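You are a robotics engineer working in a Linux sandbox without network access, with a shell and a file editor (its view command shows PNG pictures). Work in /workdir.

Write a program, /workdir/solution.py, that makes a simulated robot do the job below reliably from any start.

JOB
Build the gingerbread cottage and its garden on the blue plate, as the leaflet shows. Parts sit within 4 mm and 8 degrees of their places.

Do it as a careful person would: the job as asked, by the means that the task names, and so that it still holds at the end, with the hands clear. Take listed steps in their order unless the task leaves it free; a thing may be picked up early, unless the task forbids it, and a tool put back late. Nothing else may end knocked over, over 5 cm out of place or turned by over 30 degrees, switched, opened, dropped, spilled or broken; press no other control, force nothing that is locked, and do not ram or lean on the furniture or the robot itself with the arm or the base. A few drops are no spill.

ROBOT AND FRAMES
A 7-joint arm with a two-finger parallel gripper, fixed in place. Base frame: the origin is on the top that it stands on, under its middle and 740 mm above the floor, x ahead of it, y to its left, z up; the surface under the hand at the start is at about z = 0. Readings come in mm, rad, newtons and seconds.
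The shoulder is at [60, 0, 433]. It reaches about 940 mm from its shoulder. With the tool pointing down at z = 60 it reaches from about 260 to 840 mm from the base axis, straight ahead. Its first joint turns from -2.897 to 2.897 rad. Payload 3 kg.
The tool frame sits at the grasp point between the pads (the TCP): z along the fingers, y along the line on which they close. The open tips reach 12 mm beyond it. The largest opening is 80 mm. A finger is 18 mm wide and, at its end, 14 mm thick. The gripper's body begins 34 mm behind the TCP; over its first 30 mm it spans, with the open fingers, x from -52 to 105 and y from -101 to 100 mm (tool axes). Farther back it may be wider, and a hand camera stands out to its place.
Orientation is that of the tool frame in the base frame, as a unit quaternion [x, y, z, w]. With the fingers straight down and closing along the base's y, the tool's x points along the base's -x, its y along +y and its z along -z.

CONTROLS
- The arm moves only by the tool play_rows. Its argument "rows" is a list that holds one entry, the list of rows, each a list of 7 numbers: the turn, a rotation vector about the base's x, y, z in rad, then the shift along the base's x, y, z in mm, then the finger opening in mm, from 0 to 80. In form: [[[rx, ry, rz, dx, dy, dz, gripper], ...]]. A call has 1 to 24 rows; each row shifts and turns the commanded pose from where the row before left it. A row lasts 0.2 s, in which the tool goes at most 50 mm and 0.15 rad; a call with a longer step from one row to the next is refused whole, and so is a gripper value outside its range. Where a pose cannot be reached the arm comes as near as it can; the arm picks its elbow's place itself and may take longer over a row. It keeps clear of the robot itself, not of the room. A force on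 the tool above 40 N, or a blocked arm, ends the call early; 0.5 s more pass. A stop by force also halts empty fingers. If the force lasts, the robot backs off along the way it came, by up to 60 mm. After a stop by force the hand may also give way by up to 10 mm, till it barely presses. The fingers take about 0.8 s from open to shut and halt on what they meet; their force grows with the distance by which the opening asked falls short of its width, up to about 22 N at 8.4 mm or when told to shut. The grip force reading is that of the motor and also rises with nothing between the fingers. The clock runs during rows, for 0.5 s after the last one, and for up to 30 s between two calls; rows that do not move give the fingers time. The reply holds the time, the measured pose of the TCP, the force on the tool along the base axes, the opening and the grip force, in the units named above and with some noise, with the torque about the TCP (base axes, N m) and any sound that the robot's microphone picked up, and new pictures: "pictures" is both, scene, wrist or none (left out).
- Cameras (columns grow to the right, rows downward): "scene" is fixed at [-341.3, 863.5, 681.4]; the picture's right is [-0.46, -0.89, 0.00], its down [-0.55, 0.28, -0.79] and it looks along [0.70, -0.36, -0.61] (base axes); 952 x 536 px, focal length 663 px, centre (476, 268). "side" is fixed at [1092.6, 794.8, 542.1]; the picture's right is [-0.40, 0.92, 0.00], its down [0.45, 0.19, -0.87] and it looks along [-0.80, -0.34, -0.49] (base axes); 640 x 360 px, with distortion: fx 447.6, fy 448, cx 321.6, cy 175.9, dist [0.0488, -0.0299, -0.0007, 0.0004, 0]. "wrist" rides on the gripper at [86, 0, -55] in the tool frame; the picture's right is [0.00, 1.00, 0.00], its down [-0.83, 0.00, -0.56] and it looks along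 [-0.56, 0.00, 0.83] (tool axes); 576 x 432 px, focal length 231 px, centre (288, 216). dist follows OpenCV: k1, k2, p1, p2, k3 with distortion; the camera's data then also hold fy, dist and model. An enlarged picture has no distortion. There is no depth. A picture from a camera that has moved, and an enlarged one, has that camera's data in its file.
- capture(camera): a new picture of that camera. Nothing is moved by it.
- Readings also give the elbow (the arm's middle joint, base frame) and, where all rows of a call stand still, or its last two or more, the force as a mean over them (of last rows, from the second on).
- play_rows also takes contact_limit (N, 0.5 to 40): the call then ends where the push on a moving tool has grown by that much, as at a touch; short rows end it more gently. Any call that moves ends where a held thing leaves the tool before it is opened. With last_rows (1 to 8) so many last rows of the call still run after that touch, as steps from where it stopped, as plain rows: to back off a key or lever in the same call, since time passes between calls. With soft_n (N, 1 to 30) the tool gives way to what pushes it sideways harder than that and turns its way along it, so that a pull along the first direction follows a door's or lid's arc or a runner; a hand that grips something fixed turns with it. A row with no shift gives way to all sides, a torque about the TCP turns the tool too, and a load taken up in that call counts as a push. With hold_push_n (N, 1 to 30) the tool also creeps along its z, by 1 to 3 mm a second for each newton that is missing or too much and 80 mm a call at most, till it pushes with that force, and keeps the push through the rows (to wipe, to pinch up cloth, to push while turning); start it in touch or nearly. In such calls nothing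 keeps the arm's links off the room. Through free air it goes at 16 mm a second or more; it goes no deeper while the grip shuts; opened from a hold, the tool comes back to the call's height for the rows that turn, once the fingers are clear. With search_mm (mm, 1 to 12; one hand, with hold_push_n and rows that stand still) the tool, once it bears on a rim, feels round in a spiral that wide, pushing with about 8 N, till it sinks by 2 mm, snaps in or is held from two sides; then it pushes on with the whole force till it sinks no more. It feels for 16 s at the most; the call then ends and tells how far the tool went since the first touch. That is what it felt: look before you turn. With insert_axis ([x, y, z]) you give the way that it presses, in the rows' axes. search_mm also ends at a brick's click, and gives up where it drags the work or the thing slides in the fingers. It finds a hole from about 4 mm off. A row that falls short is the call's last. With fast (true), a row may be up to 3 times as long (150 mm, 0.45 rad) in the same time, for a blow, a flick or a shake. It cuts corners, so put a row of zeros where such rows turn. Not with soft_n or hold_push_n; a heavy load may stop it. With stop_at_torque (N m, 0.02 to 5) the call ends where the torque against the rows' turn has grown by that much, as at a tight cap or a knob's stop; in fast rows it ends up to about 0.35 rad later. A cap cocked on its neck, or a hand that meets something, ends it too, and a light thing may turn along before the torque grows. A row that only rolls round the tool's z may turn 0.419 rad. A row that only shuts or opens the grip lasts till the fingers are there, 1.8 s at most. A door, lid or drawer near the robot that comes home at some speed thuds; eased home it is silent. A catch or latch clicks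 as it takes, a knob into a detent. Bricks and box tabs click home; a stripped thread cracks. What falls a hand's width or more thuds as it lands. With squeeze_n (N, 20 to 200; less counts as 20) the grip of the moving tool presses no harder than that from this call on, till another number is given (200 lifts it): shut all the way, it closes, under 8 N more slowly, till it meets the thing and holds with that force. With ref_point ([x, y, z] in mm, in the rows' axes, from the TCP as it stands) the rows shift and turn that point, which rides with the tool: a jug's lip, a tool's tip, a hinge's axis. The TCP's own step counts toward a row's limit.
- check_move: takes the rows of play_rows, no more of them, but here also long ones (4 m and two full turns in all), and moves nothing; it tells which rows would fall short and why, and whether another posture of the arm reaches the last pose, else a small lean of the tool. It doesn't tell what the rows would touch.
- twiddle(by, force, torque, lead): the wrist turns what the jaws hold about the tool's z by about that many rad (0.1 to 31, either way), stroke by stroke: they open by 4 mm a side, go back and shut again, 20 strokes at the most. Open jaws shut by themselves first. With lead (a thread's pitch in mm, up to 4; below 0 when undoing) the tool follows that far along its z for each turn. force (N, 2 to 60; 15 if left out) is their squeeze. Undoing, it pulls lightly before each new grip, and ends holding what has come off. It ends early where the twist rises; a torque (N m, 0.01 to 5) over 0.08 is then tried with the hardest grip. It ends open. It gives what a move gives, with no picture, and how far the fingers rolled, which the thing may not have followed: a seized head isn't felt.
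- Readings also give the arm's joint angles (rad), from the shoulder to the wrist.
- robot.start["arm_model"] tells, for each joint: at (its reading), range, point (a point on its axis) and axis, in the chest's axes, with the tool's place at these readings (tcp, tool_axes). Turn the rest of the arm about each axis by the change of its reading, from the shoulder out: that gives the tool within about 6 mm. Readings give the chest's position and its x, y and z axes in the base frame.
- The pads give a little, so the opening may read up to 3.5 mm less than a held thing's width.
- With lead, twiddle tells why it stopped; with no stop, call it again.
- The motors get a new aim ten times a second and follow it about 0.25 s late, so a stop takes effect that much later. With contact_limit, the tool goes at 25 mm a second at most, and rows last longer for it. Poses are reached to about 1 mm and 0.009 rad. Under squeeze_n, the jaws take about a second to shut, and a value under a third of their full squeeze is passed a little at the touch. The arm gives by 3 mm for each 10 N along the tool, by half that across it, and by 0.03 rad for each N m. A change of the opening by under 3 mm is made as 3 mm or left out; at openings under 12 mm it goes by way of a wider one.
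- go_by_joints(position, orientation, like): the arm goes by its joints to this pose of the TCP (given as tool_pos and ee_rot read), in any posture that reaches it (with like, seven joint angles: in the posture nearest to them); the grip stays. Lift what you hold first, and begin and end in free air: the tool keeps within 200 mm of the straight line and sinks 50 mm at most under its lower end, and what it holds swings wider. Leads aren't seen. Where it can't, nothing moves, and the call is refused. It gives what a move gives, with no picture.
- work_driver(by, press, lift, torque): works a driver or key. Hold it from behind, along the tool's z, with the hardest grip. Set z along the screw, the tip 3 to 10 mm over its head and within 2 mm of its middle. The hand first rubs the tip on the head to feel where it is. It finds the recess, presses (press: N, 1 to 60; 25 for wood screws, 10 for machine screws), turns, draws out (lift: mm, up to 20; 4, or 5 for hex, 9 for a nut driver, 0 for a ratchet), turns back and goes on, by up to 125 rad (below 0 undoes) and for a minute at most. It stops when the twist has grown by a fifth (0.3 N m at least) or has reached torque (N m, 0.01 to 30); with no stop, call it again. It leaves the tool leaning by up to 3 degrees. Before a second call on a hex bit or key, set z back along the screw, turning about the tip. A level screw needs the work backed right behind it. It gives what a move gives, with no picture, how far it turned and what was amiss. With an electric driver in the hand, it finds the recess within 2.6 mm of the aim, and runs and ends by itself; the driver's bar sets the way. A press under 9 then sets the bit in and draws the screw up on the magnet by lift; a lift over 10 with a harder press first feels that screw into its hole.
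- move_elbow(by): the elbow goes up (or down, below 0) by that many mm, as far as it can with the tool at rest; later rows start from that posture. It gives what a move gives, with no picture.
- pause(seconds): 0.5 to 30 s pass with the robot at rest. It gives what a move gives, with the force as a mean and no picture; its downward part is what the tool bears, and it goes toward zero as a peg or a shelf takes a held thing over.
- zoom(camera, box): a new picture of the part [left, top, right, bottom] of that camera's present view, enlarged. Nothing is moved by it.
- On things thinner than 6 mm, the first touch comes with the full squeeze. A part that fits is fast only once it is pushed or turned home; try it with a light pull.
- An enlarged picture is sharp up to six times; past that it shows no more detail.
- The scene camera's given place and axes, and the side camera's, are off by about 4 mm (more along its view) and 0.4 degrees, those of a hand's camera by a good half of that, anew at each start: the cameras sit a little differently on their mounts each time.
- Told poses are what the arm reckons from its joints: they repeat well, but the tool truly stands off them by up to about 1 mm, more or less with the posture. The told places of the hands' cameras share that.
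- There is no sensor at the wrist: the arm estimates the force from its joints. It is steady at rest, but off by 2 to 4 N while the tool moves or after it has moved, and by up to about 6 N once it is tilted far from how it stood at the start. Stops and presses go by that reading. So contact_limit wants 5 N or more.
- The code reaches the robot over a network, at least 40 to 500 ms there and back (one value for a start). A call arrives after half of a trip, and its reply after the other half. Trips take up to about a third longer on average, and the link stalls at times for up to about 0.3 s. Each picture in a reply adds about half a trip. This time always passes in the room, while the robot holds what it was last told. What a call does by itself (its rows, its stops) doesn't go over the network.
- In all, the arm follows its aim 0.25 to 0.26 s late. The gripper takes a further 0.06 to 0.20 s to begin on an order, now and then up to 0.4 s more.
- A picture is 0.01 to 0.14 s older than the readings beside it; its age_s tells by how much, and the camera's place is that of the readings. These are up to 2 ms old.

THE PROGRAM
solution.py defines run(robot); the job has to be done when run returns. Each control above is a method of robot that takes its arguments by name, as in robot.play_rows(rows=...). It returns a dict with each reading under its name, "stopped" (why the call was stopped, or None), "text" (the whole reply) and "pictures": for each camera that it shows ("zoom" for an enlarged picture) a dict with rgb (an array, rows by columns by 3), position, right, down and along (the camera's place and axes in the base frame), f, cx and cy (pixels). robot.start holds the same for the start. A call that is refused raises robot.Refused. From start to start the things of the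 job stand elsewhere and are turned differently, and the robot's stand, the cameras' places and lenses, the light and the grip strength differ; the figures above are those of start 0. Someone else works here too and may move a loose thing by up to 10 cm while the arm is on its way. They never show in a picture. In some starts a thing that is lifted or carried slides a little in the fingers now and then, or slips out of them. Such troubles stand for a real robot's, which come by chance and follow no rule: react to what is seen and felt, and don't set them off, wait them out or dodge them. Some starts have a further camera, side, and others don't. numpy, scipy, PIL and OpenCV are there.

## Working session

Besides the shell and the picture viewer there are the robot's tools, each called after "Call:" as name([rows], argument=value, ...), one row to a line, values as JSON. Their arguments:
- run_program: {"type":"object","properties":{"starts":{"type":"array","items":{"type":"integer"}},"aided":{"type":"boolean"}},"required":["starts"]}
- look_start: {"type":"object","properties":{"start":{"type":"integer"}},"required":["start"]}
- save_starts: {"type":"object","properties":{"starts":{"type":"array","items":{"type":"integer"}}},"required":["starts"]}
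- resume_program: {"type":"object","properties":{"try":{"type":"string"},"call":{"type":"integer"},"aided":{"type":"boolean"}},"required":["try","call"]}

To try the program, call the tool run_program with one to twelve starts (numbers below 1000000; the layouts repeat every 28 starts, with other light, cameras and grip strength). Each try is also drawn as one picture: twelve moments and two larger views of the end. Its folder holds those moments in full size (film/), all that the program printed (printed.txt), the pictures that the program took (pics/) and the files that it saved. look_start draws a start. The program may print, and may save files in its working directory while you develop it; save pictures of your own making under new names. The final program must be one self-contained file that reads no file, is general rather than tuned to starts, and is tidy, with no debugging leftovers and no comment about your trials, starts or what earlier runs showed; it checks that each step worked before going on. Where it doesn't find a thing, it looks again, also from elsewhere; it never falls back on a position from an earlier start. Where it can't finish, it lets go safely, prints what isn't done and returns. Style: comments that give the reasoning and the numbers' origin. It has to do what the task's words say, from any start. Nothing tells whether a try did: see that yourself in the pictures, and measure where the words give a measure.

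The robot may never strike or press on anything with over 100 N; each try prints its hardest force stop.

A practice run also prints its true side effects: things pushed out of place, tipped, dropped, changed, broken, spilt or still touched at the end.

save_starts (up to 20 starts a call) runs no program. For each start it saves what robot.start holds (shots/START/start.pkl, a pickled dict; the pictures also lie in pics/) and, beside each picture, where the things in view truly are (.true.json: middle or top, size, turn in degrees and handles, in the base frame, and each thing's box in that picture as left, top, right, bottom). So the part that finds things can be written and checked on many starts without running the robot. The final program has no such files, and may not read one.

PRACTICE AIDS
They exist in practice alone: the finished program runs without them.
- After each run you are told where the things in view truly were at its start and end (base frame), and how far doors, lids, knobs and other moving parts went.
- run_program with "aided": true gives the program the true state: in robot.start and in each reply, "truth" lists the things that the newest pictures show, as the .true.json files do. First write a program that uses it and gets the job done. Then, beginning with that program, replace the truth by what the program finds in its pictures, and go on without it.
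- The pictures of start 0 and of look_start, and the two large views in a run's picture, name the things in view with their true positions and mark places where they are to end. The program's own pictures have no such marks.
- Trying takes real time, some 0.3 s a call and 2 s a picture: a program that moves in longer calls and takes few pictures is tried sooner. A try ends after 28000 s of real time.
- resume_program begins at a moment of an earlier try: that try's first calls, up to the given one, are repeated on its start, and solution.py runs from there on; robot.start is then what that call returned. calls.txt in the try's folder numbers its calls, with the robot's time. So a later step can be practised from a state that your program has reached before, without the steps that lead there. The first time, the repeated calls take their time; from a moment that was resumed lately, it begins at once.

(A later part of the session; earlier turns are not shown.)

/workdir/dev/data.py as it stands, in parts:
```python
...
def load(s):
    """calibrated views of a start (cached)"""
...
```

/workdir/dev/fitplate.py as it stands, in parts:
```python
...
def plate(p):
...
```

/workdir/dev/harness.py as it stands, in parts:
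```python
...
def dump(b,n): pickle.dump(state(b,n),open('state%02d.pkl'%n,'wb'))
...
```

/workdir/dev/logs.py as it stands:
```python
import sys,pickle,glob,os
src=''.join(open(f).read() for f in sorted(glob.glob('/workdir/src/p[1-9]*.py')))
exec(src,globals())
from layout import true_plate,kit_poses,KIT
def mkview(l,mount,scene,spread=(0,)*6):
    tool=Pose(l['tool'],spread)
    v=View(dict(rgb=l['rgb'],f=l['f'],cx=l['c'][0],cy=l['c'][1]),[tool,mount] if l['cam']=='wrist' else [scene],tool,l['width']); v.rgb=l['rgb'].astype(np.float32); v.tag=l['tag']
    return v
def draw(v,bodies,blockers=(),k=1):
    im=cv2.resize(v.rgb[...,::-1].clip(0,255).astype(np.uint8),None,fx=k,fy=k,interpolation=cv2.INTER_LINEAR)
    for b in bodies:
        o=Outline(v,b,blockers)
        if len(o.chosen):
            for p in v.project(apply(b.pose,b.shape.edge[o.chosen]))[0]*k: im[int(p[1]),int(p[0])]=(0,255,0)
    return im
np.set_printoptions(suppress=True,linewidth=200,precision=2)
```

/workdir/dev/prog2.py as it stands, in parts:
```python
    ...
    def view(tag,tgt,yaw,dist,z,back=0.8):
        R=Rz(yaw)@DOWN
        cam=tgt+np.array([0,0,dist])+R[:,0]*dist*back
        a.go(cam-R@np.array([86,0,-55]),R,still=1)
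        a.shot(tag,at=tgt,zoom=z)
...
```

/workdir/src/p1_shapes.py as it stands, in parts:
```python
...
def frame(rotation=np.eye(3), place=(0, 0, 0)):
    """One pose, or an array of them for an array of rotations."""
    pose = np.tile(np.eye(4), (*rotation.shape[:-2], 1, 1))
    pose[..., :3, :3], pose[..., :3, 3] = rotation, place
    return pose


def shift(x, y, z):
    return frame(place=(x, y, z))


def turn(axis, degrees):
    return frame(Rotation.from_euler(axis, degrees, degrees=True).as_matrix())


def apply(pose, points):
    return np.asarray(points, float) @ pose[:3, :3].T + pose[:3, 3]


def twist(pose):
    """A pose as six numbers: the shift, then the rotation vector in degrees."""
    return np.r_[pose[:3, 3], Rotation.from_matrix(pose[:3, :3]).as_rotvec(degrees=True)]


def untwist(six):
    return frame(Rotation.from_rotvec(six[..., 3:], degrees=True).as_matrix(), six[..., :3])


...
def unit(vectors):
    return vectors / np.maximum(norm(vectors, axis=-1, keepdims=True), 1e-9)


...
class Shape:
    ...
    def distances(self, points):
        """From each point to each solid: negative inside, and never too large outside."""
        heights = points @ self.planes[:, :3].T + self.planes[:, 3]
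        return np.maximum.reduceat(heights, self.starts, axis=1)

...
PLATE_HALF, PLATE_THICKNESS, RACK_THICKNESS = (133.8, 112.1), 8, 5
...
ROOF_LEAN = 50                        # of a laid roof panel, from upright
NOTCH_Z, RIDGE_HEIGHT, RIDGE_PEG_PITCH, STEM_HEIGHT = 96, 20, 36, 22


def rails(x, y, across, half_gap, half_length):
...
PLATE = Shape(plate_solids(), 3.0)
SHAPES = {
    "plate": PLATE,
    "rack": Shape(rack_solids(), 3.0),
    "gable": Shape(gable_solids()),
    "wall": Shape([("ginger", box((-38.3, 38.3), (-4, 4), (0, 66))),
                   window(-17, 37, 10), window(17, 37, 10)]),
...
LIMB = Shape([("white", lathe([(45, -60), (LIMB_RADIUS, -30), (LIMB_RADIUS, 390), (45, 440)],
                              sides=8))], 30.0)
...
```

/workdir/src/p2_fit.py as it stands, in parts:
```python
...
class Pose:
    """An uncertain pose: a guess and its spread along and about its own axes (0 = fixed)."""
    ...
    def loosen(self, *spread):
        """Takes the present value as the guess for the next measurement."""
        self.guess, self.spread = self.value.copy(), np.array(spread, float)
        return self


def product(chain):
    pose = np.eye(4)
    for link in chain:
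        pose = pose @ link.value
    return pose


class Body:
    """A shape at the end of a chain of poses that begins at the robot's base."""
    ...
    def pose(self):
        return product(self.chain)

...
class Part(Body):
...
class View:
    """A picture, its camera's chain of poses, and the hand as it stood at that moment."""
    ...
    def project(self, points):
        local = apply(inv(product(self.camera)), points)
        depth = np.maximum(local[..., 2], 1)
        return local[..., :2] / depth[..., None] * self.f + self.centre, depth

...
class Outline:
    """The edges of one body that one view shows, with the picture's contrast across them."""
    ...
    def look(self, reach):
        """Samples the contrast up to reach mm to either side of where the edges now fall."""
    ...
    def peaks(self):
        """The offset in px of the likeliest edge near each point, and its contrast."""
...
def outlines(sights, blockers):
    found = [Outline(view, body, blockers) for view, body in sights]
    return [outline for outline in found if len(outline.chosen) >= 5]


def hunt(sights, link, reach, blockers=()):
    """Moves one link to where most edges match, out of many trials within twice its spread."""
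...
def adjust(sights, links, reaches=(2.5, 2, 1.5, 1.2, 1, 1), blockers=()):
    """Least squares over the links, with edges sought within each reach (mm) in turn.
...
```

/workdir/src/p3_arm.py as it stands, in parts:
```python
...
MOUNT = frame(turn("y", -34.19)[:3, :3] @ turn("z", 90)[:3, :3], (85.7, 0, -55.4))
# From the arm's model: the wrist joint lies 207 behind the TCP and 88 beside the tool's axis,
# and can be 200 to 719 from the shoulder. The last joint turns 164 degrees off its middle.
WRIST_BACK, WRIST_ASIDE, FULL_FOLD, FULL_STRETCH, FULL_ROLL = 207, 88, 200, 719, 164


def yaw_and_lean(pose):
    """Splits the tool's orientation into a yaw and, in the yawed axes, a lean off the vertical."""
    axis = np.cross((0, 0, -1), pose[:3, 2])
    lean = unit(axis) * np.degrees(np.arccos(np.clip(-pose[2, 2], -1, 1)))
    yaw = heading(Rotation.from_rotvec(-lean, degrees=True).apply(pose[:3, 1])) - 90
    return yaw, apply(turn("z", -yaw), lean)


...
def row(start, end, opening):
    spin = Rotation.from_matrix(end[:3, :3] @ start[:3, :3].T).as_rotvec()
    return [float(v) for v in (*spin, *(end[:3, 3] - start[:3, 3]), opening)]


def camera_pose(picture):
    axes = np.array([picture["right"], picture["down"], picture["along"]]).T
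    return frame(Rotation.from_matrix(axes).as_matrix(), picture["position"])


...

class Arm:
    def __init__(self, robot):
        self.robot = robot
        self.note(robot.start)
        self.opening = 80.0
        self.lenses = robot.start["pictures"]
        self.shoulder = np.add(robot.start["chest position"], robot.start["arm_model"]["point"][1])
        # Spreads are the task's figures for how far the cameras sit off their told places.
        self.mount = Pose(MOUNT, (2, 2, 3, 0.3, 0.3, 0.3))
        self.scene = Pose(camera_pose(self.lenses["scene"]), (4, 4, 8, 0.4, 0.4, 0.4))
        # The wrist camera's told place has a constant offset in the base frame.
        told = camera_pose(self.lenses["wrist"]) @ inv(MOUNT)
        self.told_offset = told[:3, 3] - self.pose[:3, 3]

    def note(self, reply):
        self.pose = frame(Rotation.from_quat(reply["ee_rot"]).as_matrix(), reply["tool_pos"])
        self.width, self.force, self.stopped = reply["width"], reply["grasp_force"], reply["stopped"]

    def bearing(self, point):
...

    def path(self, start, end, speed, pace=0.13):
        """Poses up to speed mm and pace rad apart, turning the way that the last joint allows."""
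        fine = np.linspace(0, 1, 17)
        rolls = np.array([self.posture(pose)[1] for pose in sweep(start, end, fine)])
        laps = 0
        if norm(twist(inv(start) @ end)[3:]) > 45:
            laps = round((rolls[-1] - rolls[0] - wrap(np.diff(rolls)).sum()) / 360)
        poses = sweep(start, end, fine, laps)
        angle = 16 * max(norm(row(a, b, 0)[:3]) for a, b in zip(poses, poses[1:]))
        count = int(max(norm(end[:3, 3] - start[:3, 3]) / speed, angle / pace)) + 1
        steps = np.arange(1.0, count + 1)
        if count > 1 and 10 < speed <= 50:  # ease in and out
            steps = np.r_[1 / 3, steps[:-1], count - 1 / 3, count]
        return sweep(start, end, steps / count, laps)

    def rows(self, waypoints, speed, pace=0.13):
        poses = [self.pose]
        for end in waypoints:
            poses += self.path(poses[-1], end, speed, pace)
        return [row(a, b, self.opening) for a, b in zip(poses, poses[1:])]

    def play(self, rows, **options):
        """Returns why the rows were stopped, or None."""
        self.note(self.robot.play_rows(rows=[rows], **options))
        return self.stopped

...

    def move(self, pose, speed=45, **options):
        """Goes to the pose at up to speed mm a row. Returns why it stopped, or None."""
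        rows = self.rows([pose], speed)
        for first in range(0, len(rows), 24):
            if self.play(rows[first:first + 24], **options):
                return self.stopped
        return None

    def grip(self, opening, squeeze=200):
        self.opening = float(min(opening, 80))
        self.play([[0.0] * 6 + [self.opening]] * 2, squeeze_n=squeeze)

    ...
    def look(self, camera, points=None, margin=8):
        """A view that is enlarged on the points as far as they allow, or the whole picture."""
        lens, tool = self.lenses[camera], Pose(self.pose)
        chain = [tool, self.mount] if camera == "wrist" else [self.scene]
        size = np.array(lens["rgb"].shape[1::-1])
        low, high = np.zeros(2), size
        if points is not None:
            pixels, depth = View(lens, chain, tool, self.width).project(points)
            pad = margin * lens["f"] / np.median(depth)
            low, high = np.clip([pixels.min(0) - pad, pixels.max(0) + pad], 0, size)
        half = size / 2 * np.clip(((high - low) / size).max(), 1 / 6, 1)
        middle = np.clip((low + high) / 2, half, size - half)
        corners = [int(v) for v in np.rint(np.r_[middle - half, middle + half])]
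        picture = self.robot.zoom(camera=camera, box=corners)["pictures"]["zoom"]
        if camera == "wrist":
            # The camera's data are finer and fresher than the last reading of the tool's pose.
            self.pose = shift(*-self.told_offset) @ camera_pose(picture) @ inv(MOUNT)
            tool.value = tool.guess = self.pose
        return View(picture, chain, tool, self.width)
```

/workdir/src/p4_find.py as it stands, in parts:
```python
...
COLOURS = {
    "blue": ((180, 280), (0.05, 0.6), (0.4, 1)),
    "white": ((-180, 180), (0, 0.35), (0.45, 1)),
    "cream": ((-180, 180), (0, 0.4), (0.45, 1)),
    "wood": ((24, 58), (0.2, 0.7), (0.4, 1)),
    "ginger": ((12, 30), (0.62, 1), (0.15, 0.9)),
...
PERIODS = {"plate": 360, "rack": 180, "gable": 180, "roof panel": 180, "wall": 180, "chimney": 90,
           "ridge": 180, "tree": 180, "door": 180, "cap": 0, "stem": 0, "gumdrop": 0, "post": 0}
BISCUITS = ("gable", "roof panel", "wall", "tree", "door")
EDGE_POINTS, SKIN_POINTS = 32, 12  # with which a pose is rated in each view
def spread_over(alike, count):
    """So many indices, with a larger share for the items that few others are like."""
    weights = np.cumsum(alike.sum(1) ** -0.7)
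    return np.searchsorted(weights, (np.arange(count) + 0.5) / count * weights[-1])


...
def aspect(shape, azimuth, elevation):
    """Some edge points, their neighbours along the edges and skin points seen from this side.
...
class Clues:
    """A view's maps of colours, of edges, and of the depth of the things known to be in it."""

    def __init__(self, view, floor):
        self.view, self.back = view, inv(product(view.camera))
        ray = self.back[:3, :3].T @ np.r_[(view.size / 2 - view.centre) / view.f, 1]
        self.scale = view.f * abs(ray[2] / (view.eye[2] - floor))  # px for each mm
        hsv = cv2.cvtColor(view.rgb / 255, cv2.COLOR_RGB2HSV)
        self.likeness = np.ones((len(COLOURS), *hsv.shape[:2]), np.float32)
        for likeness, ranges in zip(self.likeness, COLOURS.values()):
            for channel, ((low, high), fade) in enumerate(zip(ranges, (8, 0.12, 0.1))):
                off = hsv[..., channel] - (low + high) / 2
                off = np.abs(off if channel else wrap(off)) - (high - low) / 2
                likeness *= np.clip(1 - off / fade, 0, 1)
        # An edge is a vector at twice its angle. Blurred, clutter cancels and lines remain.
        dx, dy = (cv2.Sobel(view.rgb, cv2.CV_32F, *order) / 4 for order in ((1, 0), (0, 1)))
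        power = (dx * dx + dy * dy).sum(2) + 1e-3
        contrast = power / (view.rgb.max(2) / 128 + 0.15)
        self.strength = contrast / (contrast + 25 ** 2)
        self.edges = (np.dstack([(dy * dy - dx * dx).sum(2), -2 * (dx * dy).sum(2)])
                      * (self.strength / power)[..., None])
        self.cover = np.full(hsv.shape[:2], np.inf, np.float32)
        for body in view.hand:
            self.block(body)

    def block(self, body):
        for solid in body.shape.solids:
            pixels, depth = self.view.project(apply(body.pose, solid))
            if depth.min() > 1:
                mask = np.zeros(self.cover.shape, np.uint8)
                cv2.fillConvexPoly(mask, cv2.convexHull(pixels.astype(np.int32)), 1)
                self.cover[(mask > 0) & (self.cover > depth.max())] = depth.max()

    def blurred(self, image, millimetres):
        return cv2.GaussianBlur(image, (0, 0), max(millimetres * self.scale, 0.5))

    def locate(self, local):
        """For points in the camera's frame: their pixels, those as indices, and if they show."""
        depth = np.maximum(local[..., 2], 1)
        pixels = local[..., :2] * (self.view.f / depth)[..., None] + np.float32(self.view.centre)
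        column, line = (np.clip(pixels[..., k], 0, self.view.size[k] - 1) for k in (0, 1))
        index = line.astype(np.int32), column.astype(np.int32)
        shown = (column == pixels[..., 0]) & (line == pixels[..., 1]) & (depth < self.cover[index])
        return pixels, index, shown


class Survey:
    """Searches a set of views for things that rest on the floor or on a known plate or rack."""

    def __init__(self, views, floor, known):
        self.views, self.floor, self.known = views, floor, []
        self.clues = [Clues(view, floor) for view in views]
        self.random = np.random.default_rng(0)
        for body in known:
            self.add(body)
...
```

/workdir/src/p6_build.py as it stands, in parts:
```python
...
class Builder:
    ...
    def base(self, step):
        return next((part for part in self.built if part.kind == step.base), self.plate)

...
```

View /workdir/dev/a.jpg

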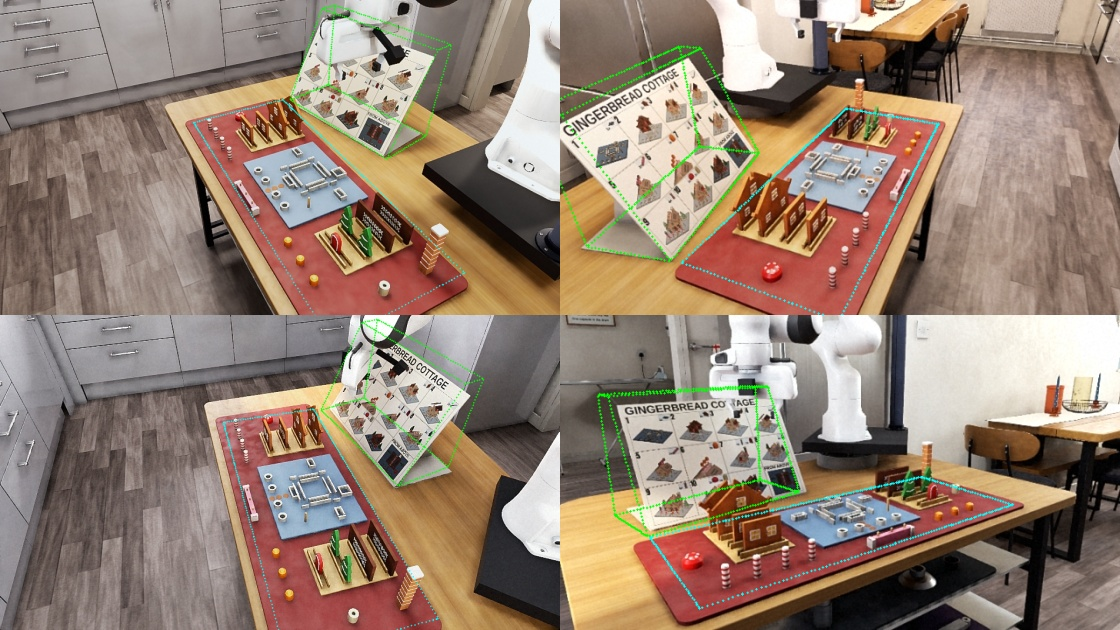

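```bash
cd /workdir && python3 - <<'E'
def sub(f,a,b):
    s=open(f).read(); assert s.count(a)==1,(f,a,s.count(a)); open(f,'w').write(s.replace(a,b))
def between(f,a,b,new):
    s=open(f).read(); i=s.index(a); j=s.index(b,i) if b else len(s); open(f,'w').write(s[:i]+new+s[j:])
f='src/p3_arm.py'
between(f,"# From the arm's model: the wrist","def yaw_and_lean",'''# From the arm's model: the wrist joint lies 207 behind the TCP and 88 beside the tool's axis,
# and can be 200 to 719 from the shoulder. The last joint turns 164 degrees off its middle.
WRIST_BACK, WRIST_ASIDE, FULL_FOLD, FULL_STRETCH, FULL_ROLL = 207, 88, 200, 719, 164
UPPER_ARM, FOREARM = 327, 393


''')
sub(f,'''class Arm:
''','''def limb(start, end):
    axis = unit(end - start)
    side = unit(np.cross(axis, (0.6, 0.8, 0.01)))
    return Body(LIMB, Pose(frame(np.c_[side, np.cross(axis, side), axis], start)))


class Arm:
''')
sub(f,'''        self.opening = 80.0
''','''        self.opening = 80.0
        self.aim = None  # the commanded pose, while the arm stands well short of it
''')
sub(f,'''        self.width, self.force, self.stopped = reply["width"], reply["grasp_force"], reply["stopped"]
''','''        self.width, self.force = reply["width"], reply["grasp_force"]
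        self.elbow, self.stopped = np.array(reply["elbow"]), reply["stopped"]
''')
sub(f,'''    def path(self, start''','''    def joints(self, pose):
        """The places of the elbow, when it is up, and of the wrist."""
        z = pose[:3, 2]
        line = pose[:3, 3] - WRIST_BACK * z - self.shoulder
        line -= WRIST_ASIDE * unit(line - (line @ z) * z)
        along = (line @ line + UPPER_ARM ** 2 - FOREARM ** 2) / (2 * norm(line))
        up = unit(np.cross(np.cross(line, (0, 0, 1)), line))
        elbow = along * unit(line) + np.sqrt(max(UPPER_ARM ** 2 - along ** 2, 0)) * up
        return self.shoulder + elbow, self.shoulder + line

    def raise_elbow(self):
        """The elbow can drift low, where the forearm nears the table and the joints' ends."""
        sag = self.joints(self.pose)[0][2] - self.elbow[2]
        if sag > 50:
            self.note(self.robot.move_elbow(by=float(sag - 20)))

    def path(self, start''')
sub(f,'''        poses = [self.pose]
''','''        poses = [self.pose if self.aim is None else self.aim]
''')
between(f,"    def move(self","    def grip(",'''    def away(self, pose):
        """The way to a pose, with mm and degrees counted alike."""
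        return norm(twist(inv(pose) @ self.pose))

    def move(self, pose, speed=45, **options):
        """Goes to the pose at up to speed mm a row. Returns why it stopped, or None."""
        rows, self.aim = self.rows([pose], speed), None
        for first in range(0, len(rows), 24):
            if self.play(rows[first:first + 24], **options):
                return self.stopped
        if self.away(pose) > 3:  # it may only be late
            self.play([[0.0] * 6 + [self.opening]] * 5)
        if self.away(pose) > 3 and not self.stopped:
            self.aim = pose
        return self.stopped

''')
sub(f,'''        return View(picture, chain, tool, self.width)''','''        limbs = limb(self.shoulder, self.elbow), limb(self.elbow, self.joints(self.pose)[1])
        return View(picture, chain, tool, self.width, limbs)''')

f='src/p4_find.py'
sub(f,'''    def __init__(self, view, floor):
        self.view, self.back = view, inv(product(view.camera))
        ray = self.back[:3, :3].T @ np.r_[(view.size / 2 - view.centre) / view.f, 1]
        self.scale = view.f * abs(ray[2] / (view.eye[2] - floor))  # px for each mm
''','''    def __init__(self, view):
        self.view, self.back = view, inv(product(view.camera))
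''')
between(f,"    def block(self, body):","    def locate",'''    def block(self, body):
        for solid in body.shape.solids:
            pixels, depth = self.view.project(apply(body.pose, solid))
            if depth.min() > 1 and (pixels.max(0) > 0).all() and (pixels.min(0) < self.view.size).all():
                mask = np.zeros(self.cover.shape, np.uint8)
                cv2.fillConvexPoly(mask, cv2.convexHull(pixels.astype(np.int32)), 1)
                np.minimum(self.cover, depth.max(), out=self.cover, where=mask > 0)

    def blurred(self, image, millimetres, depths):
        spread = millimetres * self.view.f / max(np.median(depths), 50)
        return cv2.GaussianBlur(image, (0, 0), np.clip(spread, 0.5, 12))

''')
between(f,"class Survey:",None,'''def orientations(period, step=15):
    """Rotations about this far apart, of which none looks like another."""
    angles = [(azimuth, tilt, spin) for tilt in np.arange(0, 181, step)
              for azimuth in np.arange(0, 360, step / (np.sin(np.radians(tilt)) + 1e-9))
              for spin in np.arange(0, max(period, 1), step)]
    return Rotation.from_euler("ZYZ", angles, degrees=True).as_matrix()


def grid(centre, half_size, step):
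    """Places on the level of a pose, over a rectangle about it."""
    points = np.mgrid[-half_size[0]:half_size[0]:step, -half_size[1]:half_size[1]:step, :1]
    return apply(centre, points.reshape(3, -1).T)


def cloud(bodies):
    return np.vstack([apply(body.pose, np.vstack([body.shape.edge, body.shape.skin[::2]]))
                      for body in bodies])


class Relief:
    """A map of the height of the bodies, each widened by a margin, out to 1200 from the base."""

    CELL, CELLS = 4, 600

    def __init__(self, bodies, floor, margin):
        points, size = cloud(bodies), 2 * round(margin / self.CELL) + 1
        heights = np.full((self.CELLS, self.CELLS), floor, np.float32)
        np.maximum.at(heights, self.cells(points), points[:, 2])
        self.heights = cv2.dilate(heights, cv2.getStructuringElement(cv2.MORPH_ELLIPSE, (size, size)))

    def cells(self, points):
        return tuple((points[:, :2] / self.CELL + self.CELLS / 2).clip(0, self.CELLS - 1).astype(int).T)

    def under(self, points):
        return self.heights[self.cells(points)]


class Survey:
    """Searches a set of views for things among those that are known."""

    def __init__(self, views, floor, known):
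        self.views, self.floor, self.known = views, floor, []
        self.clues = [Clues(view) for view in views]
        self.random = np.random.default_rng(0)
        for body in known:
            self.add(body)

    def add(self, body):
        self.known.append(body)
        for clues in self.clues:
            clues.block(body)

    def ground(self, places):
        """The height of the mat, or of the plate where that lies on it."""
        heights = np.full(len(places), self.floor, float)
        for body in self.known:
            if body.shape is PLATE:
                local = apply(inv(body.pose), places)
                heights[(np.abs(local[:, :2]) < PLATE_HALF).all(1)] += PLATE_THICKNESS
        return heights

    def promise(self, shape, cores):
        """Inside a thing there are its colours, with edges nearby. Rates sets of such points."""
        shares = np.float32([np.mean(shape.skin_colour == colour) for colour in COLOURS])
        thickness = np.ptp(shape.corners[:, :2], axis=0).min()
        total, count = np.zeros(len(cores)), np.full(len(cores), cores.shape[1] / 6)
        for clues in self.clues:
            local = apply(clues.back, cores)
            _, index, shown = clues.locate(local)
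            if shown.any():
                depths = local[shown][:, 2]
                colour = clues.blurred(np.tensordot(shares, clues.likeness, 1), 2 + thickness / 6, depths)
                edges = np.minimum(clues.blurred(clues.strength, 2 + shape.radius / 5, depths), 0.15)
                total += (np.sqrt(colour * edges)[index] * shown).sum(1)
                count += shown.sum(1)
        return total / count

    def rate(self, shape, poses, blur):
        """The poses' agreement with the views: in edges within blur mm, and in colours."""
        sums = np.zeros((4, len(poses)))
        for clues in self.clues:
            local = (clues.back @ poses).astype(np.float32)
            middles = local[:, :3, :3] @ np.float32(shape.middle) + local[:, :3, 3]
            near = (np.abs(clues.locate(middles)[0] - clues.view.size / 2) < clues.view.size * 0.6).all(1)
            if not near.any():
                continue
            turns, places = local[near, :3, :3], local[near, None, :3, 3]
            eye = unit(-(places @ turns)[:, 0] - shape.middle)
            sides = np.degrees([np.arctan2(eye[:, 1], eye[:, 0]), np.arcsin(eye[:, 2].clip(-1, 1))])
            sides, which = np.unique(np.round((1, 1j) @ sides / 12) * 12, return_inverse=True)
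            points, colours = map(np.array, zip(*[aspect(shape, s.real, s.imag) for s in sides]))
            pixels, index, shown = clues.locate(points[which] @ turns.transpose(0, 2, 1) + places)
            edge, skin = np.s_[:, :EDGE_POINTS], np.s_[:, -SKIN_POINTS:]
            dx, dy = (pixels[:, EDGE_POINTS:-SKIN_POINTS] - pixels[edge]).transpose(2, 0, 1)
            found = clues.blurred(clues.edges, blur, middles[near, 2])[index[0][edge], index[1][edge]]
            agreement = ((found[..., 0] * (dx * dx - dy * dy) + found[..., 1] * 2 * dx * dy)
                         / (dx * dx + dy * dy + 1e-6))
            likeness = clues.likeness[colours[which], index[0][skin], index[1][skin]]
            sums[:, near] += [(agreement * shown[edge]).sum(1), shown[edge].sum(1),
                              (likeness * shown[skin]).sum(1), shown[skin].sum(1)]
        # Half a view's worth of misses is added, so that little evidence rates low.
        return sums[0] / (sums[1] + EDGE_POINTS / 2), sums[2] / (sums[3] + SKIN_POINTS / 2)

    def refine(self, shape, frames, tail, size, count):
        """Breeds the best few out of trial frames that lie about size (six numbers) apart.

        The shape's pose is a frame times the tail.
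        """
        step, size = max(size[:3]), np.array(size)
        marks = tail @ np.c_[shape.corners[spread_over(np.eye(len(shape.corners)), 4)], np.ones(4)].T
        brood = 4 * np.count_nonzero(size) ** 2 + 4
        for keep, part in ((12, 1), (4, 0.6), (2, 0.4), (1, 0.2), (1, 0)):
            edges, colours = np.hstack([self.rate(shape, some @ tail, max(0.6 * step * part, 0.8))
                                        for some in np.array_split(frames, len(frames) // 50000 + 1)])
            frames, best = frames[np.argsort(-edges * colours)[:20000]], []
            traits = np.c_[(frames @ marks).reshape(-1, 16), (frames @ tail)[:, :3, 2] * step]
            while len(frames) and len(best) < keep * count:
                best.append(frames[0])
                apart = np.abs(traits - traits[0]).max(1) > 1.6 * step
                frames, traits = frames[apart], traits[apart]
            changes = self.random.standard_t(2, (len(best) * brood, 6)) * size * part * 0.4
            changes[::brood] = 0
            frames = np.repeat(best, brood, 0) @ untwist(changes)
        return best

    def standing(self, kind, places, lift, count):
        """Likely poses of things that stand at these places, lift over the ground."""
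        shape, period = SHAPES[kind], PERIODS[kind]
        low, high = shape.corners[:, 2].min(), shape.corners[:, 2].max()
        places = np.c_[places[:, :2], self.ground(places) + lift - low]
        cores = places[:, None] + np.outer(low + (high - low) * np.array([0.4, 0.65, 0.9]), (0, 0, 1))
        yaws = np.array([turn("z", yaw)[:3, :3] for yaw in np.arange(0, max(period, 1), 7.5)])
        places = places[np.argsort(-self.promise(shape, cores))[:48000 // len(yaws)]]
        frames = frame(np.tile(yaws, (len(places), 1, 1)), np.repeat(places, len(yaws), 0))
        step = search_step(kind)
        return self.refine(shape, frames, np.eye(4), (step, step, 0, 0, 0, min(period, 7.5)), count)

    def fallen(self, kind, places, count):
        """Likely poses of things that lie or lean anyhow, on the ground or on what is known."""
        shape, step, turns = SHAPES[kind], search_step(kind), orientations(PERIODS[kind])
        tops = Relief(self.known, self.floor, shape.radius).under(places)
        middles = np.vstack([np.c_[places[:, :2], np.full(len(places), z)][z < tops + shape.radius]
                             for z in np.arange(self.floor + 4, self.floor + TALLEST + 20, step)])
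        middles = middles[np.argsort(-self.promise(shape, middles[:, None]))[:1500]]
        # A thing's lowest corner is neither in the floor nor in the air.
        feet = middles[:, 2:] + (turns[:, 2] @ (shape.corners - shape.middle).T).min(1)
        tops = Relief(self.known, self.floor, shape.radius / 2).under(middles)[:, None]
        where, how = np.nonzero((feet > self.floor - step) & (feet < tops + step))
        frames, tail = frame(turns[how[:250000]], middles[where[:250000]]), shift(*-shape.middle)
        size = (step, step, step, 12, 12, min(PERIODS[kind], 12))
        return [best @ tail for best in self.refine(shape, frames, tail, size, count)]

    def fits_in(self, part):
        """Whether the part's inside stays out of the floor and of everything that is known."""
        inside = (part.shape.skin - 2 * part.shape.normal)[::len(part.shape.skin) // 300 + 1]
        inside = apply(part.pose, inside)
        shares = [(body.shape.distances(apply(inv(body.pose), inside)).min(1) < 0).mean()
                  for body in self.known]
        return max([*shares, (inside[:, 2] < self.floor - 1).mean()]) < 0.05

    def merit(self, part, match):
        """How well a measured part agrees with the views, or 0 where it is mistaken."""
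        (edges,), (colours,) = self.rate(part.shape, part.pose[None], 0.8)
        return match * edges * colours if match > 0.5 and edges > 0.22 and colours > 0.4 else 0

    def examine(self, kind, pose, lift=0.0, tilt=0):
        """Measures a proposal that may be lift too high or too low. Returns merit and part."""
        spin = min(PERIODS[kind], 3)
        part = Part(kind, Pose(pose, (3, 3, 0.5 + lift + tilt, tilt, tilt, spin)))
        sights, link = [(view, part) for view in self.views], part.chain[0]
        adjust(sights, [link], (2.5, 2, 1.5), self.known)
        if not tilt:
            link.value[2, 3] = pose[2, 3] + lift * np.sign(link.value[2, 3] - pose[2, 3])
        link.loosen(2, 2, 0.5 + tilt, tilt, tilt, spin)
        return self.merit(part, adjust(sights, [link], (1.5, 1), self.known)), part

    def find(self, kind, count, centre, half_size, anyhow=False):
        """Up to count things of this kind that were not known yet: standing, or anyhow."""
        # A biscuit may stand in a rack or on the mat, so it is first sought half way between.
        lift, places = RACK_THICKNESS / 2 * (kind in BISCUITS), grid(centre, half_size, search_step(kind))
        rated = [self.examine(kind, pose, lift) for pose in self.standing(kind, places, lift, count + 3)]
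        if anyhow:  # with its greater freedom, such a fit has to be clearly the better one
            fits = [self.examine(kind, pose, tilt=4) for pose in self.fallen(kind, places, count + 5)]
            rated += [(0.9 * merit, part) for merit, part in fits]
        found = []
        for merit, part in sorted(rated, key=lambda pair: -pair[0]):
            if merit > 0 and len(found) < count and self.fits_in(part):
                found.append(part)
                self.add(part)
        if 0 < len(found) < count:  # the others may have been half hidden by these
            found += self.find(kind, count - len(found), centre, half_size, anyhow)
        return found


def measure(views, part, link, reach, blockers):
    """Measures one link of a part's chain. Returns how well the part's edges then match.

    Unless they match very well, the link's whole reach (six numbers) is searched as well.
    """
    sights = [(view, part) for view in views]
    first, match = link.value, adjust(sights, [link], blockers=blockers)
    if match > 0.85:
        return match
    survey = Survey(views, 0, [body for body in blockers if body is not part])
    place = part.chain.index(link)
    head, tail = product(part.chain[:place]), product(part.chain[place + 1:])

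    def rated(match, bonus=1.0):
        (edges,), (colours,) = survey.rate(part.shape, part.pose[None], 0.8)
        return bonus * np.nan_to_num(match) * edges * colours, match, link.value

    results = [rated(match, 1.1)]
    trials = head @ first @ untwist(survey.random.uniform(-1, 1, (3000, 6)) * reach)
    for best in survey.refine(part.shape, trials, tail, np.divide(reach, 6), 3):
        link.value = link.guess = inv(head) @ best
        results.append(rated(adjust(sights, [link], (1.5, 1.2, 1, 1), blockers)))
    _, match, link.value = max(results, key=lambda result: result[0])
    link.guess = link.value
    return match
''')
sub(f,'''def grid(centre''','''def search_step(kind):
    return np.clip(SHAPES[kind].radius / 15, 3, 10)


def grid(centre''')
f='src/p1_shapes.py'
sub(f,'''NOTCH_Z, RIDGE_HEIGHT, RIDGE_PEG_PITCH, STEM_HEIGHT = 96, 20, 36, 22
''','''NOTCH_Z, RIDGE_HEIGHT, RIDGE_PEG_PITCH, STEM_HEIGHT = 96, 20, 36, 22
TALLEST = 134                         # the gumdrops on the ridge
''')
E
cat > dev/rec.py <<'E'
from logs import *
import time
def builder(st):
    class A: pass
    b=Builder.__new__(Builder); b.arm=Arm.__new__(Arm); a=b.arm
    a.mount=Pose(st['mount']); a.scene=Pose(st['scene']); a.shoulder=st['shoulder']; a.told_offset=st['off']; a.pose=st['pose']; a.width=st['width']; a.opening=st['opening']; a.aim=None
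    a.lenses={k:dict(v,rgb=np.zeros(v['rgb'],np.uint8)) for k,v in st['lenses'].items()}
    a.elbow=st.get('elbow',a.joints(a.pose)[0])
    return b
def views_of(d,a):
    V=[]
    for p in d['pics']:
        p=dict(p,rgb=cv2.imdecode(p['rgb'],1)); wrist=p['rgb'].shape[1]/p['rgb'].shape[0]<1.5
        if wrist: a.pose=shift(*-a.told_offset)@camera_pose(p)@inv(MOUNT)
        tool=Pose(a.pose); V.append(View(p,[tool,a.mount] if wrist else [a.scene],tool,a.width,(limb(a.shoulder,a.elbow),limb(a.elbow,a.joints(a.pose)[1]))))
    return V
def sheet(ims,n=3,size=(448,336),f='a.jpg'):
    ims=[cv2.resize(i,size,interpolation=cv2.INTER_AREA) for i in ims]; ims+=[ims[0]*0]*(-len(ims)%n)
    cv2.imwrite(f,np.vstack([np.hstack(ims[i:i+n]) for i in range(0,len(ims),n)]),[1,88])
E
cat > dev/theld_old.py <<'E'
from rec import *
ims=[]
for f in [x for a in sys.argv[1:] for x in sorted(glob.glob('../runs/'+a))]:
    d=pickle.load(open(f,'rb')); st=d['st']
    if d['tag']!='held': continue
    b=builder(st); V=views_of(d,b.arm); plate=Part('plate',Pose(st['plate']))
    things=[plate]+[Part(k,Pose(p)) for k,p in st['loose']]
    ridge=None
    for k,p in st['built']:
        things.append(Part(k,*(ridge.chain if k=='gumdrop' else plate.chain),Pose(p)))
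        if k=='ridge': ridge=things[-1]
    k,sl,g=st['load']; slide=Pose(sl); part=Part(k,V[0].tool,slide,Pose(g)); t=time.time()
    pm=adjust([(v,plate) for v in V],[plate.chain[0].loosen(1,1,.5,.05,.05,.3),b.arm.scene.loosen(1,1,1,.02,.02,.02)],blockers=things+[part])
    m0=adjust([(v,part) for v in V],[slide.loosen(2,.2,2,.5,3,.5)],blockers=things); s0=twist(slide.value); slide.value=sl
    m=measure(V,part,slide.loosen(2,.2,2,.5,3,.5),(15,0,15,0,20,0),things)
    ch=norm(twist(slide.value)-s0)>1.5
    if ch or m<0.7:
        print(f[8:],k,'%.2f | %.2f %.2f'%(pm,m0,m),s0[[0,2,4]],twist(slide.value)[[0,2,4]],'%.1fs'%(time.time()-t))
        ims+=[draw(v,[part],things) for v in V]
sheet(ims[:20],4,(336,252))
E
mv src/p6_build.py old/p6_tmp.py; echo 'class Builder: pass' > src/p6_build.py; cd dev; OMP_NUM_THREADS=1 python3 theld_old.py '029_start3/m*' '029_start5/m0[6-8]*' '028_start1/m*'
```

```text
029_start3/m117.pkl wall 0.87 | 0.28 0.38 [-0.37  0.22 -0.5 ] [ 12.4    2.4  -25.74] 0.6s
029_start3/m123.pkl wall 0.92 | 0.40 0.38 [-0.42  0.44  0.26] [-2.54 -8.72 23.12] 0.5s
029_start3/m143.pkl wall 0.89 | 0.60 0.61 [ 0.11  0.39 -0.48] [ 0.79  6.35 -1.31] 0.5s
029_start3/m149.pkl wall 0.87 | 0.73 0.48 [ 0.3   1.57 -2.19] [-4.74 15.19 16.57] 0.5s
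029_start3/m161.pkl wall 0.88 | 0.59 0.57 [ 0.02  0.1  -4.11] [ 1.7   4.83 -2.65] 0.5s
029_start3/m167.pkl wall 0.88 | 0.70 0.58 [-0.38  1.58 -4.05] [-0.81 13.87 14.15] 0.5s
029_start3/m190.pkl roof panel 0.91 | 0.68 0.75 [-4.2   5.04 -3.79] [ 3.52  4.79 -6.2 ] 0.5s
029_start3/m340.pkl chimney 0.84 | 0.55 0.56 [0.09 0.43 0.17] [-6.45 -0.65  4.27] 0.5s
029_start3/m343.pkl chimney 0.85 | 0.68 0.58 [-0.81  1.    1.19] [ 4.32 11.54 -2.79] 0.5s
029_start3/m346.pkl chimney 0.86 | 0.66 0.78 [-1.12  1.22  1.15] [-1.71 -9.6   1.17] 0.5s
029_start3/m380.pkl door 0.34 | nan 0.72 [-0.92  0.48 -0.33] [-13.83 -15.03 -11.82] 0.4s
029_start3/m425.pkl tree 0.90 | 0.59 0.73 [-0.97 -0.05  1.52] [ 1.57  2.33 20.12] 0.5s
029_start3/m453.pkl tree 0.88 | 0.81 0.81 [ 0.25  0.19 -0.47] [0.16 0.54 1.66] 0.6s
029_start3/m478.pkl post 0.84 | 0.69 0.69 [ 0.53 -0.65 -1.51] [ 0.53 -0.65 -1.51] 0.5s
029_start3/m481.pkl post 0.89 | 0.78 0.78 [ 0.48 -0.85  0.69] [ 5.23 -4.25 -9.27] 0.5s
029_start3/m502.pkl post 0.84 | 0.73 0.67 [-1.46  0.35  0.73] [  6.45  -6.01 -13.06] 0.6s
029_start3/m505.pkl post 0.90 | 0.70 0.71 [-1.86  0.64  1.58] [ 7.53 15.16  2.26] 0.5s
029_start3/m513.pkl post 0.83 | 0.69 0.71 [-2.76  1.    0.71] [  5.24  -5.46 -12.68] 0.6s
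029_start3/m516.pkl post 0.91 | 0.67 0.77 [-1.88  0.46  0.95] [ 0.08 -1.43 -3.31] 0.5s
029_start3/m645.pkl cap 0.89 | 0.82 0.91 [0.35 0.6  0.01] [ 2.15  0.77 -5.99] 0.6s
029_start5/m066.pkl gable 0.88 | 0.30 0.89 [-0.63  0.57  0.87] [ 1.61 19.76  0.1 ] 0.6s
029_start5/m075.pkl gable 0.87 | 0.40 0.78 [-3.88 -1.99 -7.73] [ 1.49 16.61 -0.32] 0.6s
029_start5/m083.pkl gable 0.88 | 0.42 0.73 [ -5.82   1.26 -13.22] [ 2.93 15.69 -2.02] 0.6s
028_start1/m127.pkl wall 0.89 | 0.67 0.67 [ 0.74 -0.13 -0.43] [ 0.74 -0.13 -0.43] 0.6s
028_start1/m133.pkl wall 0.89 | 0.77 0.67 [ 0.72 -0.39 -0.44] [ 4.21 10.11  4.4 ] 0.6s
028_start1/m153.pkl wall 0.92 | 0.48 0.63 [ 0.21 -0.05 -0.21] [-8.98  7.22 -5.98] 0.6s
028_start1/m159.pkl wall 0.94 | 0.73 0.70 [ 1.41  8.   -1.8 ] [-11.05   8.97   3.44] 0.5s<string>:743: RuntimeWarning: divide by zero encountered in power
```

View /workdir/dev/a.jpg

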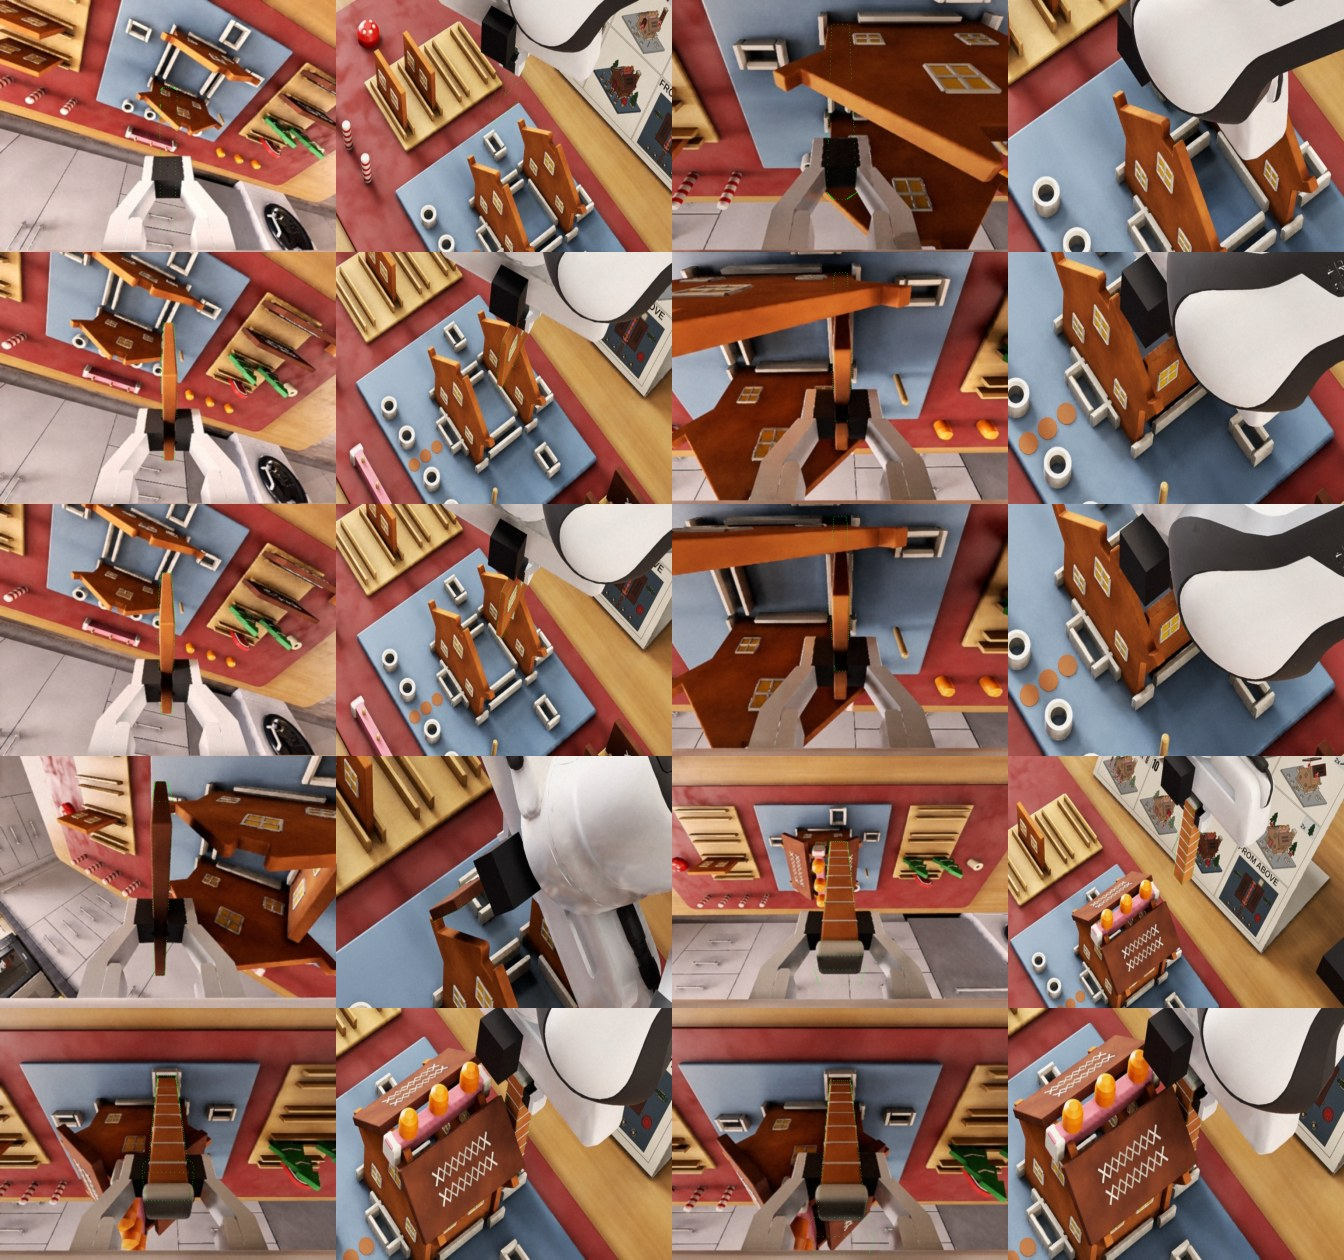

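```bash
cd /workdir/dev && cat > held_old.py <<'E'
from rec import *
def load_held(f):
    d=pickle.load(open(f,'rb')); st=d['st']
    if d['tag']!='held': return None
    b=builder(st); V=views_of(d,b.arm); plate=Part('plate',Pose(st['plate']))
    things=[plate]+[Part(k,Pose(p)) for k,p in st['loose']]
    ridge=None
    for k,p in st['built']:
        things.append(Part(k,*(ridge.chain if k=='gumdrop' else plate.chain),Pose(p)))
        if k=='ridge': ridge=things[-1]
    k,sl,g=st['load']; slide=Pose(sl); part=Part(k,V[0].tool,slide,Pose(g))
    adjust([(v,plate) for v in V],[plate.chain[0].loosen(1,1,.5,.05,.05,.3),b.arm.scene.loosen(1,1,1,.02,.02,.02)],blockers=things+[part])
    return V,part,slide,things
def crop(v,part,things,H=430,W=330):
    px=v.project(apply(part.pose,part.shape.corners))[0]; lo,hi=px.min(0)-10,px.max(0)+10; k=min(H/(hi-lo)[1],W/(hi-lo)[0]); c=(lo+hi)/2
    M=np.array([[k,0,W/2-k*(c[0]-.5)-.5],[0,k,H/2-k*(c[1]-.5)-.5]]); im=cv2.warpAffine((255*(v.rgb[...,::-1].clip(0,255)/255)**0.7).astype(np.uint8),M,(W,H),flags=cv2.INTER_CUBIC)
    o=Outline(v,part,things)
    if len(o.chosen)>4:
        o.look(1.5); off,con=o.peaks(); ok=(np.abs(off)<max(.7*o.scale,1.2))&(con>9)
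        for p,g in zip(v.project(apply(part.pose,part.shape.edge[o.chosen]))[0],ok): cv2.circle(im,tuple(((p-c)*k+(W/2,H/2)).astype(int).tolist()),1,(0,255,0) if g else (255,255,0),-1)
    return im
if __name__=='__main__':
    ims=[]
    for f in sys.argv[1:]:
        V,part,slide,things=load_held('../runs/'+f+'.pkl'); m=adjust([(v,part) for v in V],[slide.loosen(2,.2,2,.5,3,.5)],blockers=things); print(f,m,twist(slide.value))
        ims+=[crop(v,part,things) for v in V]
    sheet(ims,4,(330,430))
E
sed -i 's/marks = tail @ np.c_.*/marks = tail @ np.c_[shape.middle + np.diag(np.ptp(shape.corners, axis=0) \/ 2), np.ones(3)].T/' ../src/p4_find.py
OMP_NUM_THREADS=1 python3 held_old.py 029_start3/m{340,425,478,143,149,346}
```

```text
029_start3/m340 0.5482677888815225 [ 0.09 -0.04  0.43  0.15  0.17  0.01]
029_start3/m425 0.5926907679562743 [-0.97  0.01 -0.05 -0.12  1.52  0.02]
029_start3/m478 0.6942943144108945 [ 0.53 -0.04 -0.65  0.06 -1.51 -0.02]
029_start3/m143 0.5998997335893501 [ 0.11 -0.07  0.39  0.06 -0.48 -0.48]
029_start3/m149 0.7345224469123149 [ 0.3  -0.04  1.57 -0.64 -2.19 -0.8 ]
029_start3/m346 0.6559236289309589 [-1.12 -0.    1.22  0.15  1.15  0.03]
```

View /workdir/dev/a.jpg

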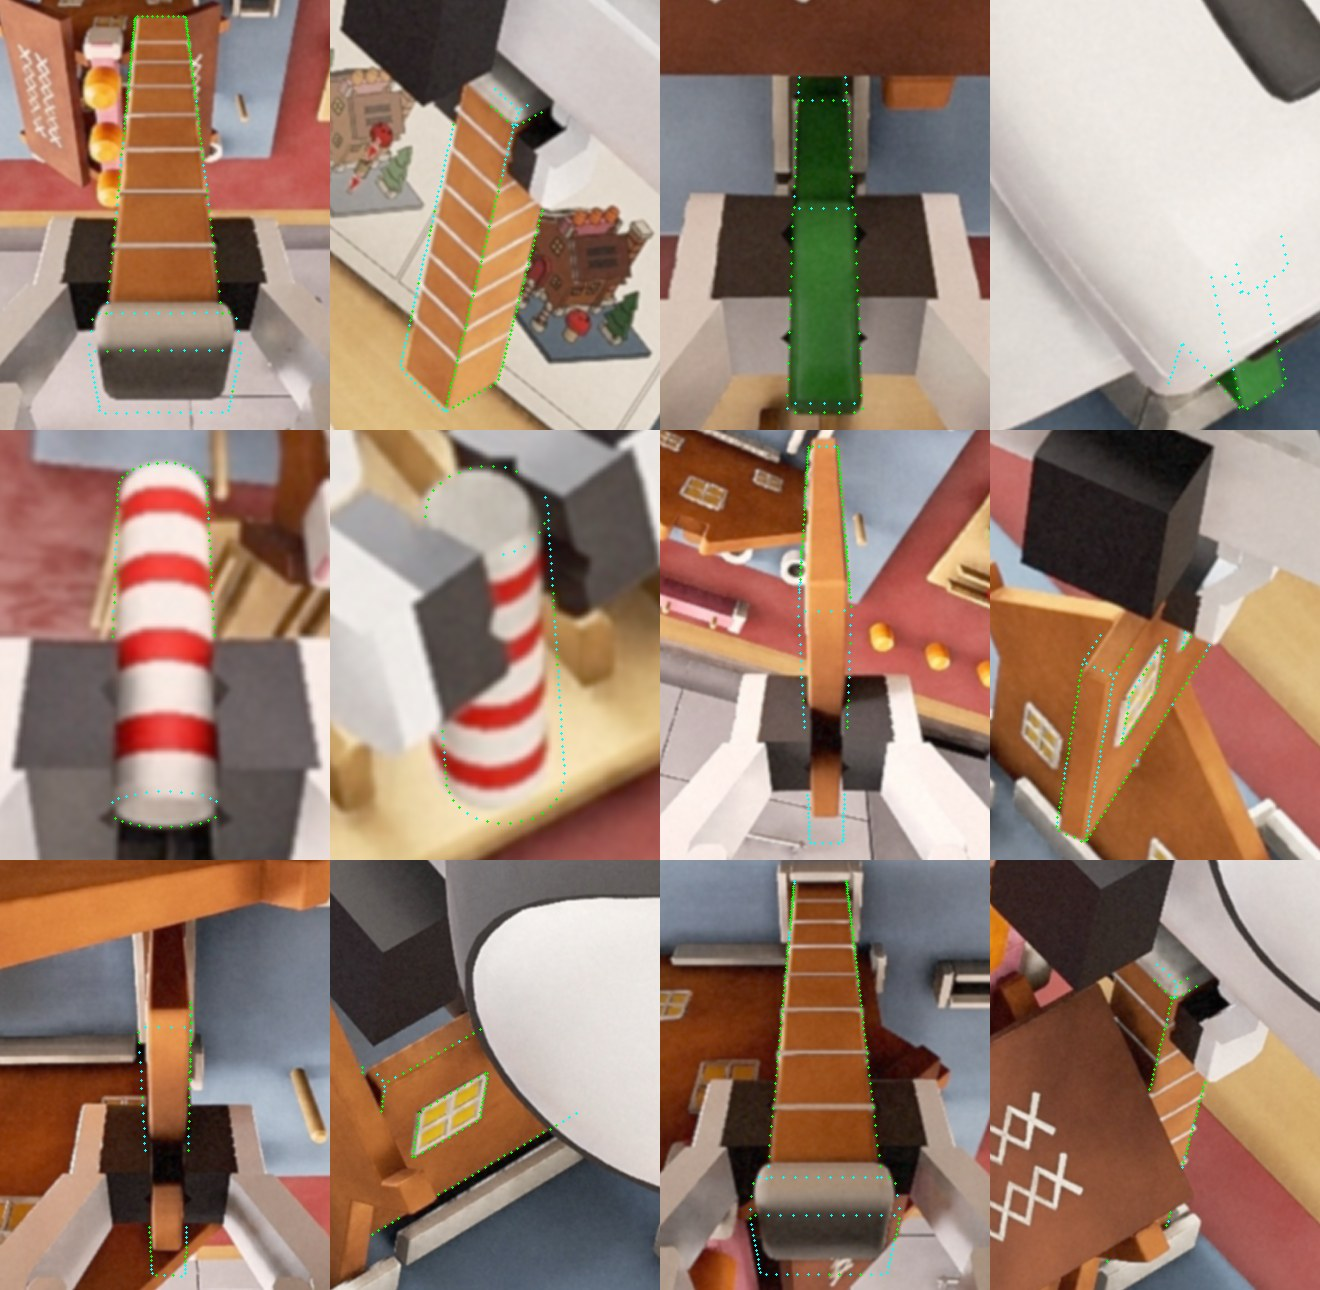

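```bash
cd /workdir/dev && cat > cands.py <<'E'
from held_old import *
from multiprocessing import Pool
def raw(V,part,things):
    out=[]
    for l in outlines([(v,part) for v in V],things):
        l.look(1.5); off,con=l.peaks(); out.append(np.c_[off,con,l.view.f/l.view.project(l.points)[1],l.trust,part.shape.direction[l.chosen],np.full(len(off),len(l.view.camera))].astype(np.float32))
    return out
def job(f):
    r=load_held(f)
    if r is None: return None
    V,part,slide,things=r; S=[(v,part) for v in V]; first=slide.value; C=[]
    sv=Survey(V,0,things)
    starts=[(0,0,0,0)]+[(1,0,z,a) for z in(-6,0,6,12,18) for a in(-9,0,9)]
    for h,x,z,a in starts:
        slide.value=(first if not h else untwist(np.array([x,0,z,0,a,0.]))); slide.loosen(3,0,2,0,3,0)
        if h: hunt(S,slide,10,things)
        m=adjust(S,[slide.loosen(2,.2,2,.5,3,.5)],(1.5,1.2,1,1) if h else (2.5,2,1.5,1.2,1,1),things); e,c=sv.rate(part.shape,part.pose[None],.8)
        C.append(dict(t=twist(slide.value),m=m,e=e[0],c=c[0],raw=raw(V,part,things)))
    return f[8:-4],part.kind,twist(first),C
if __name__=='__main__':
    F=[x for a in('029_start[2345]/m*','028_start[16]/m*') for x in sorted(glob.glob('../runs/'+a))]
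    with Pool(2) as p: R=[r for r in p.map(job,F,4) if r]
    pickle.dump(R,open('cands.pkl','wb')); print(len(R))
E
time OMP_NUM_THREADS=1 python3 cands.py
```

```text
174
real	1m32.365s
user	3m0.469s
sys	0m1.745s
```

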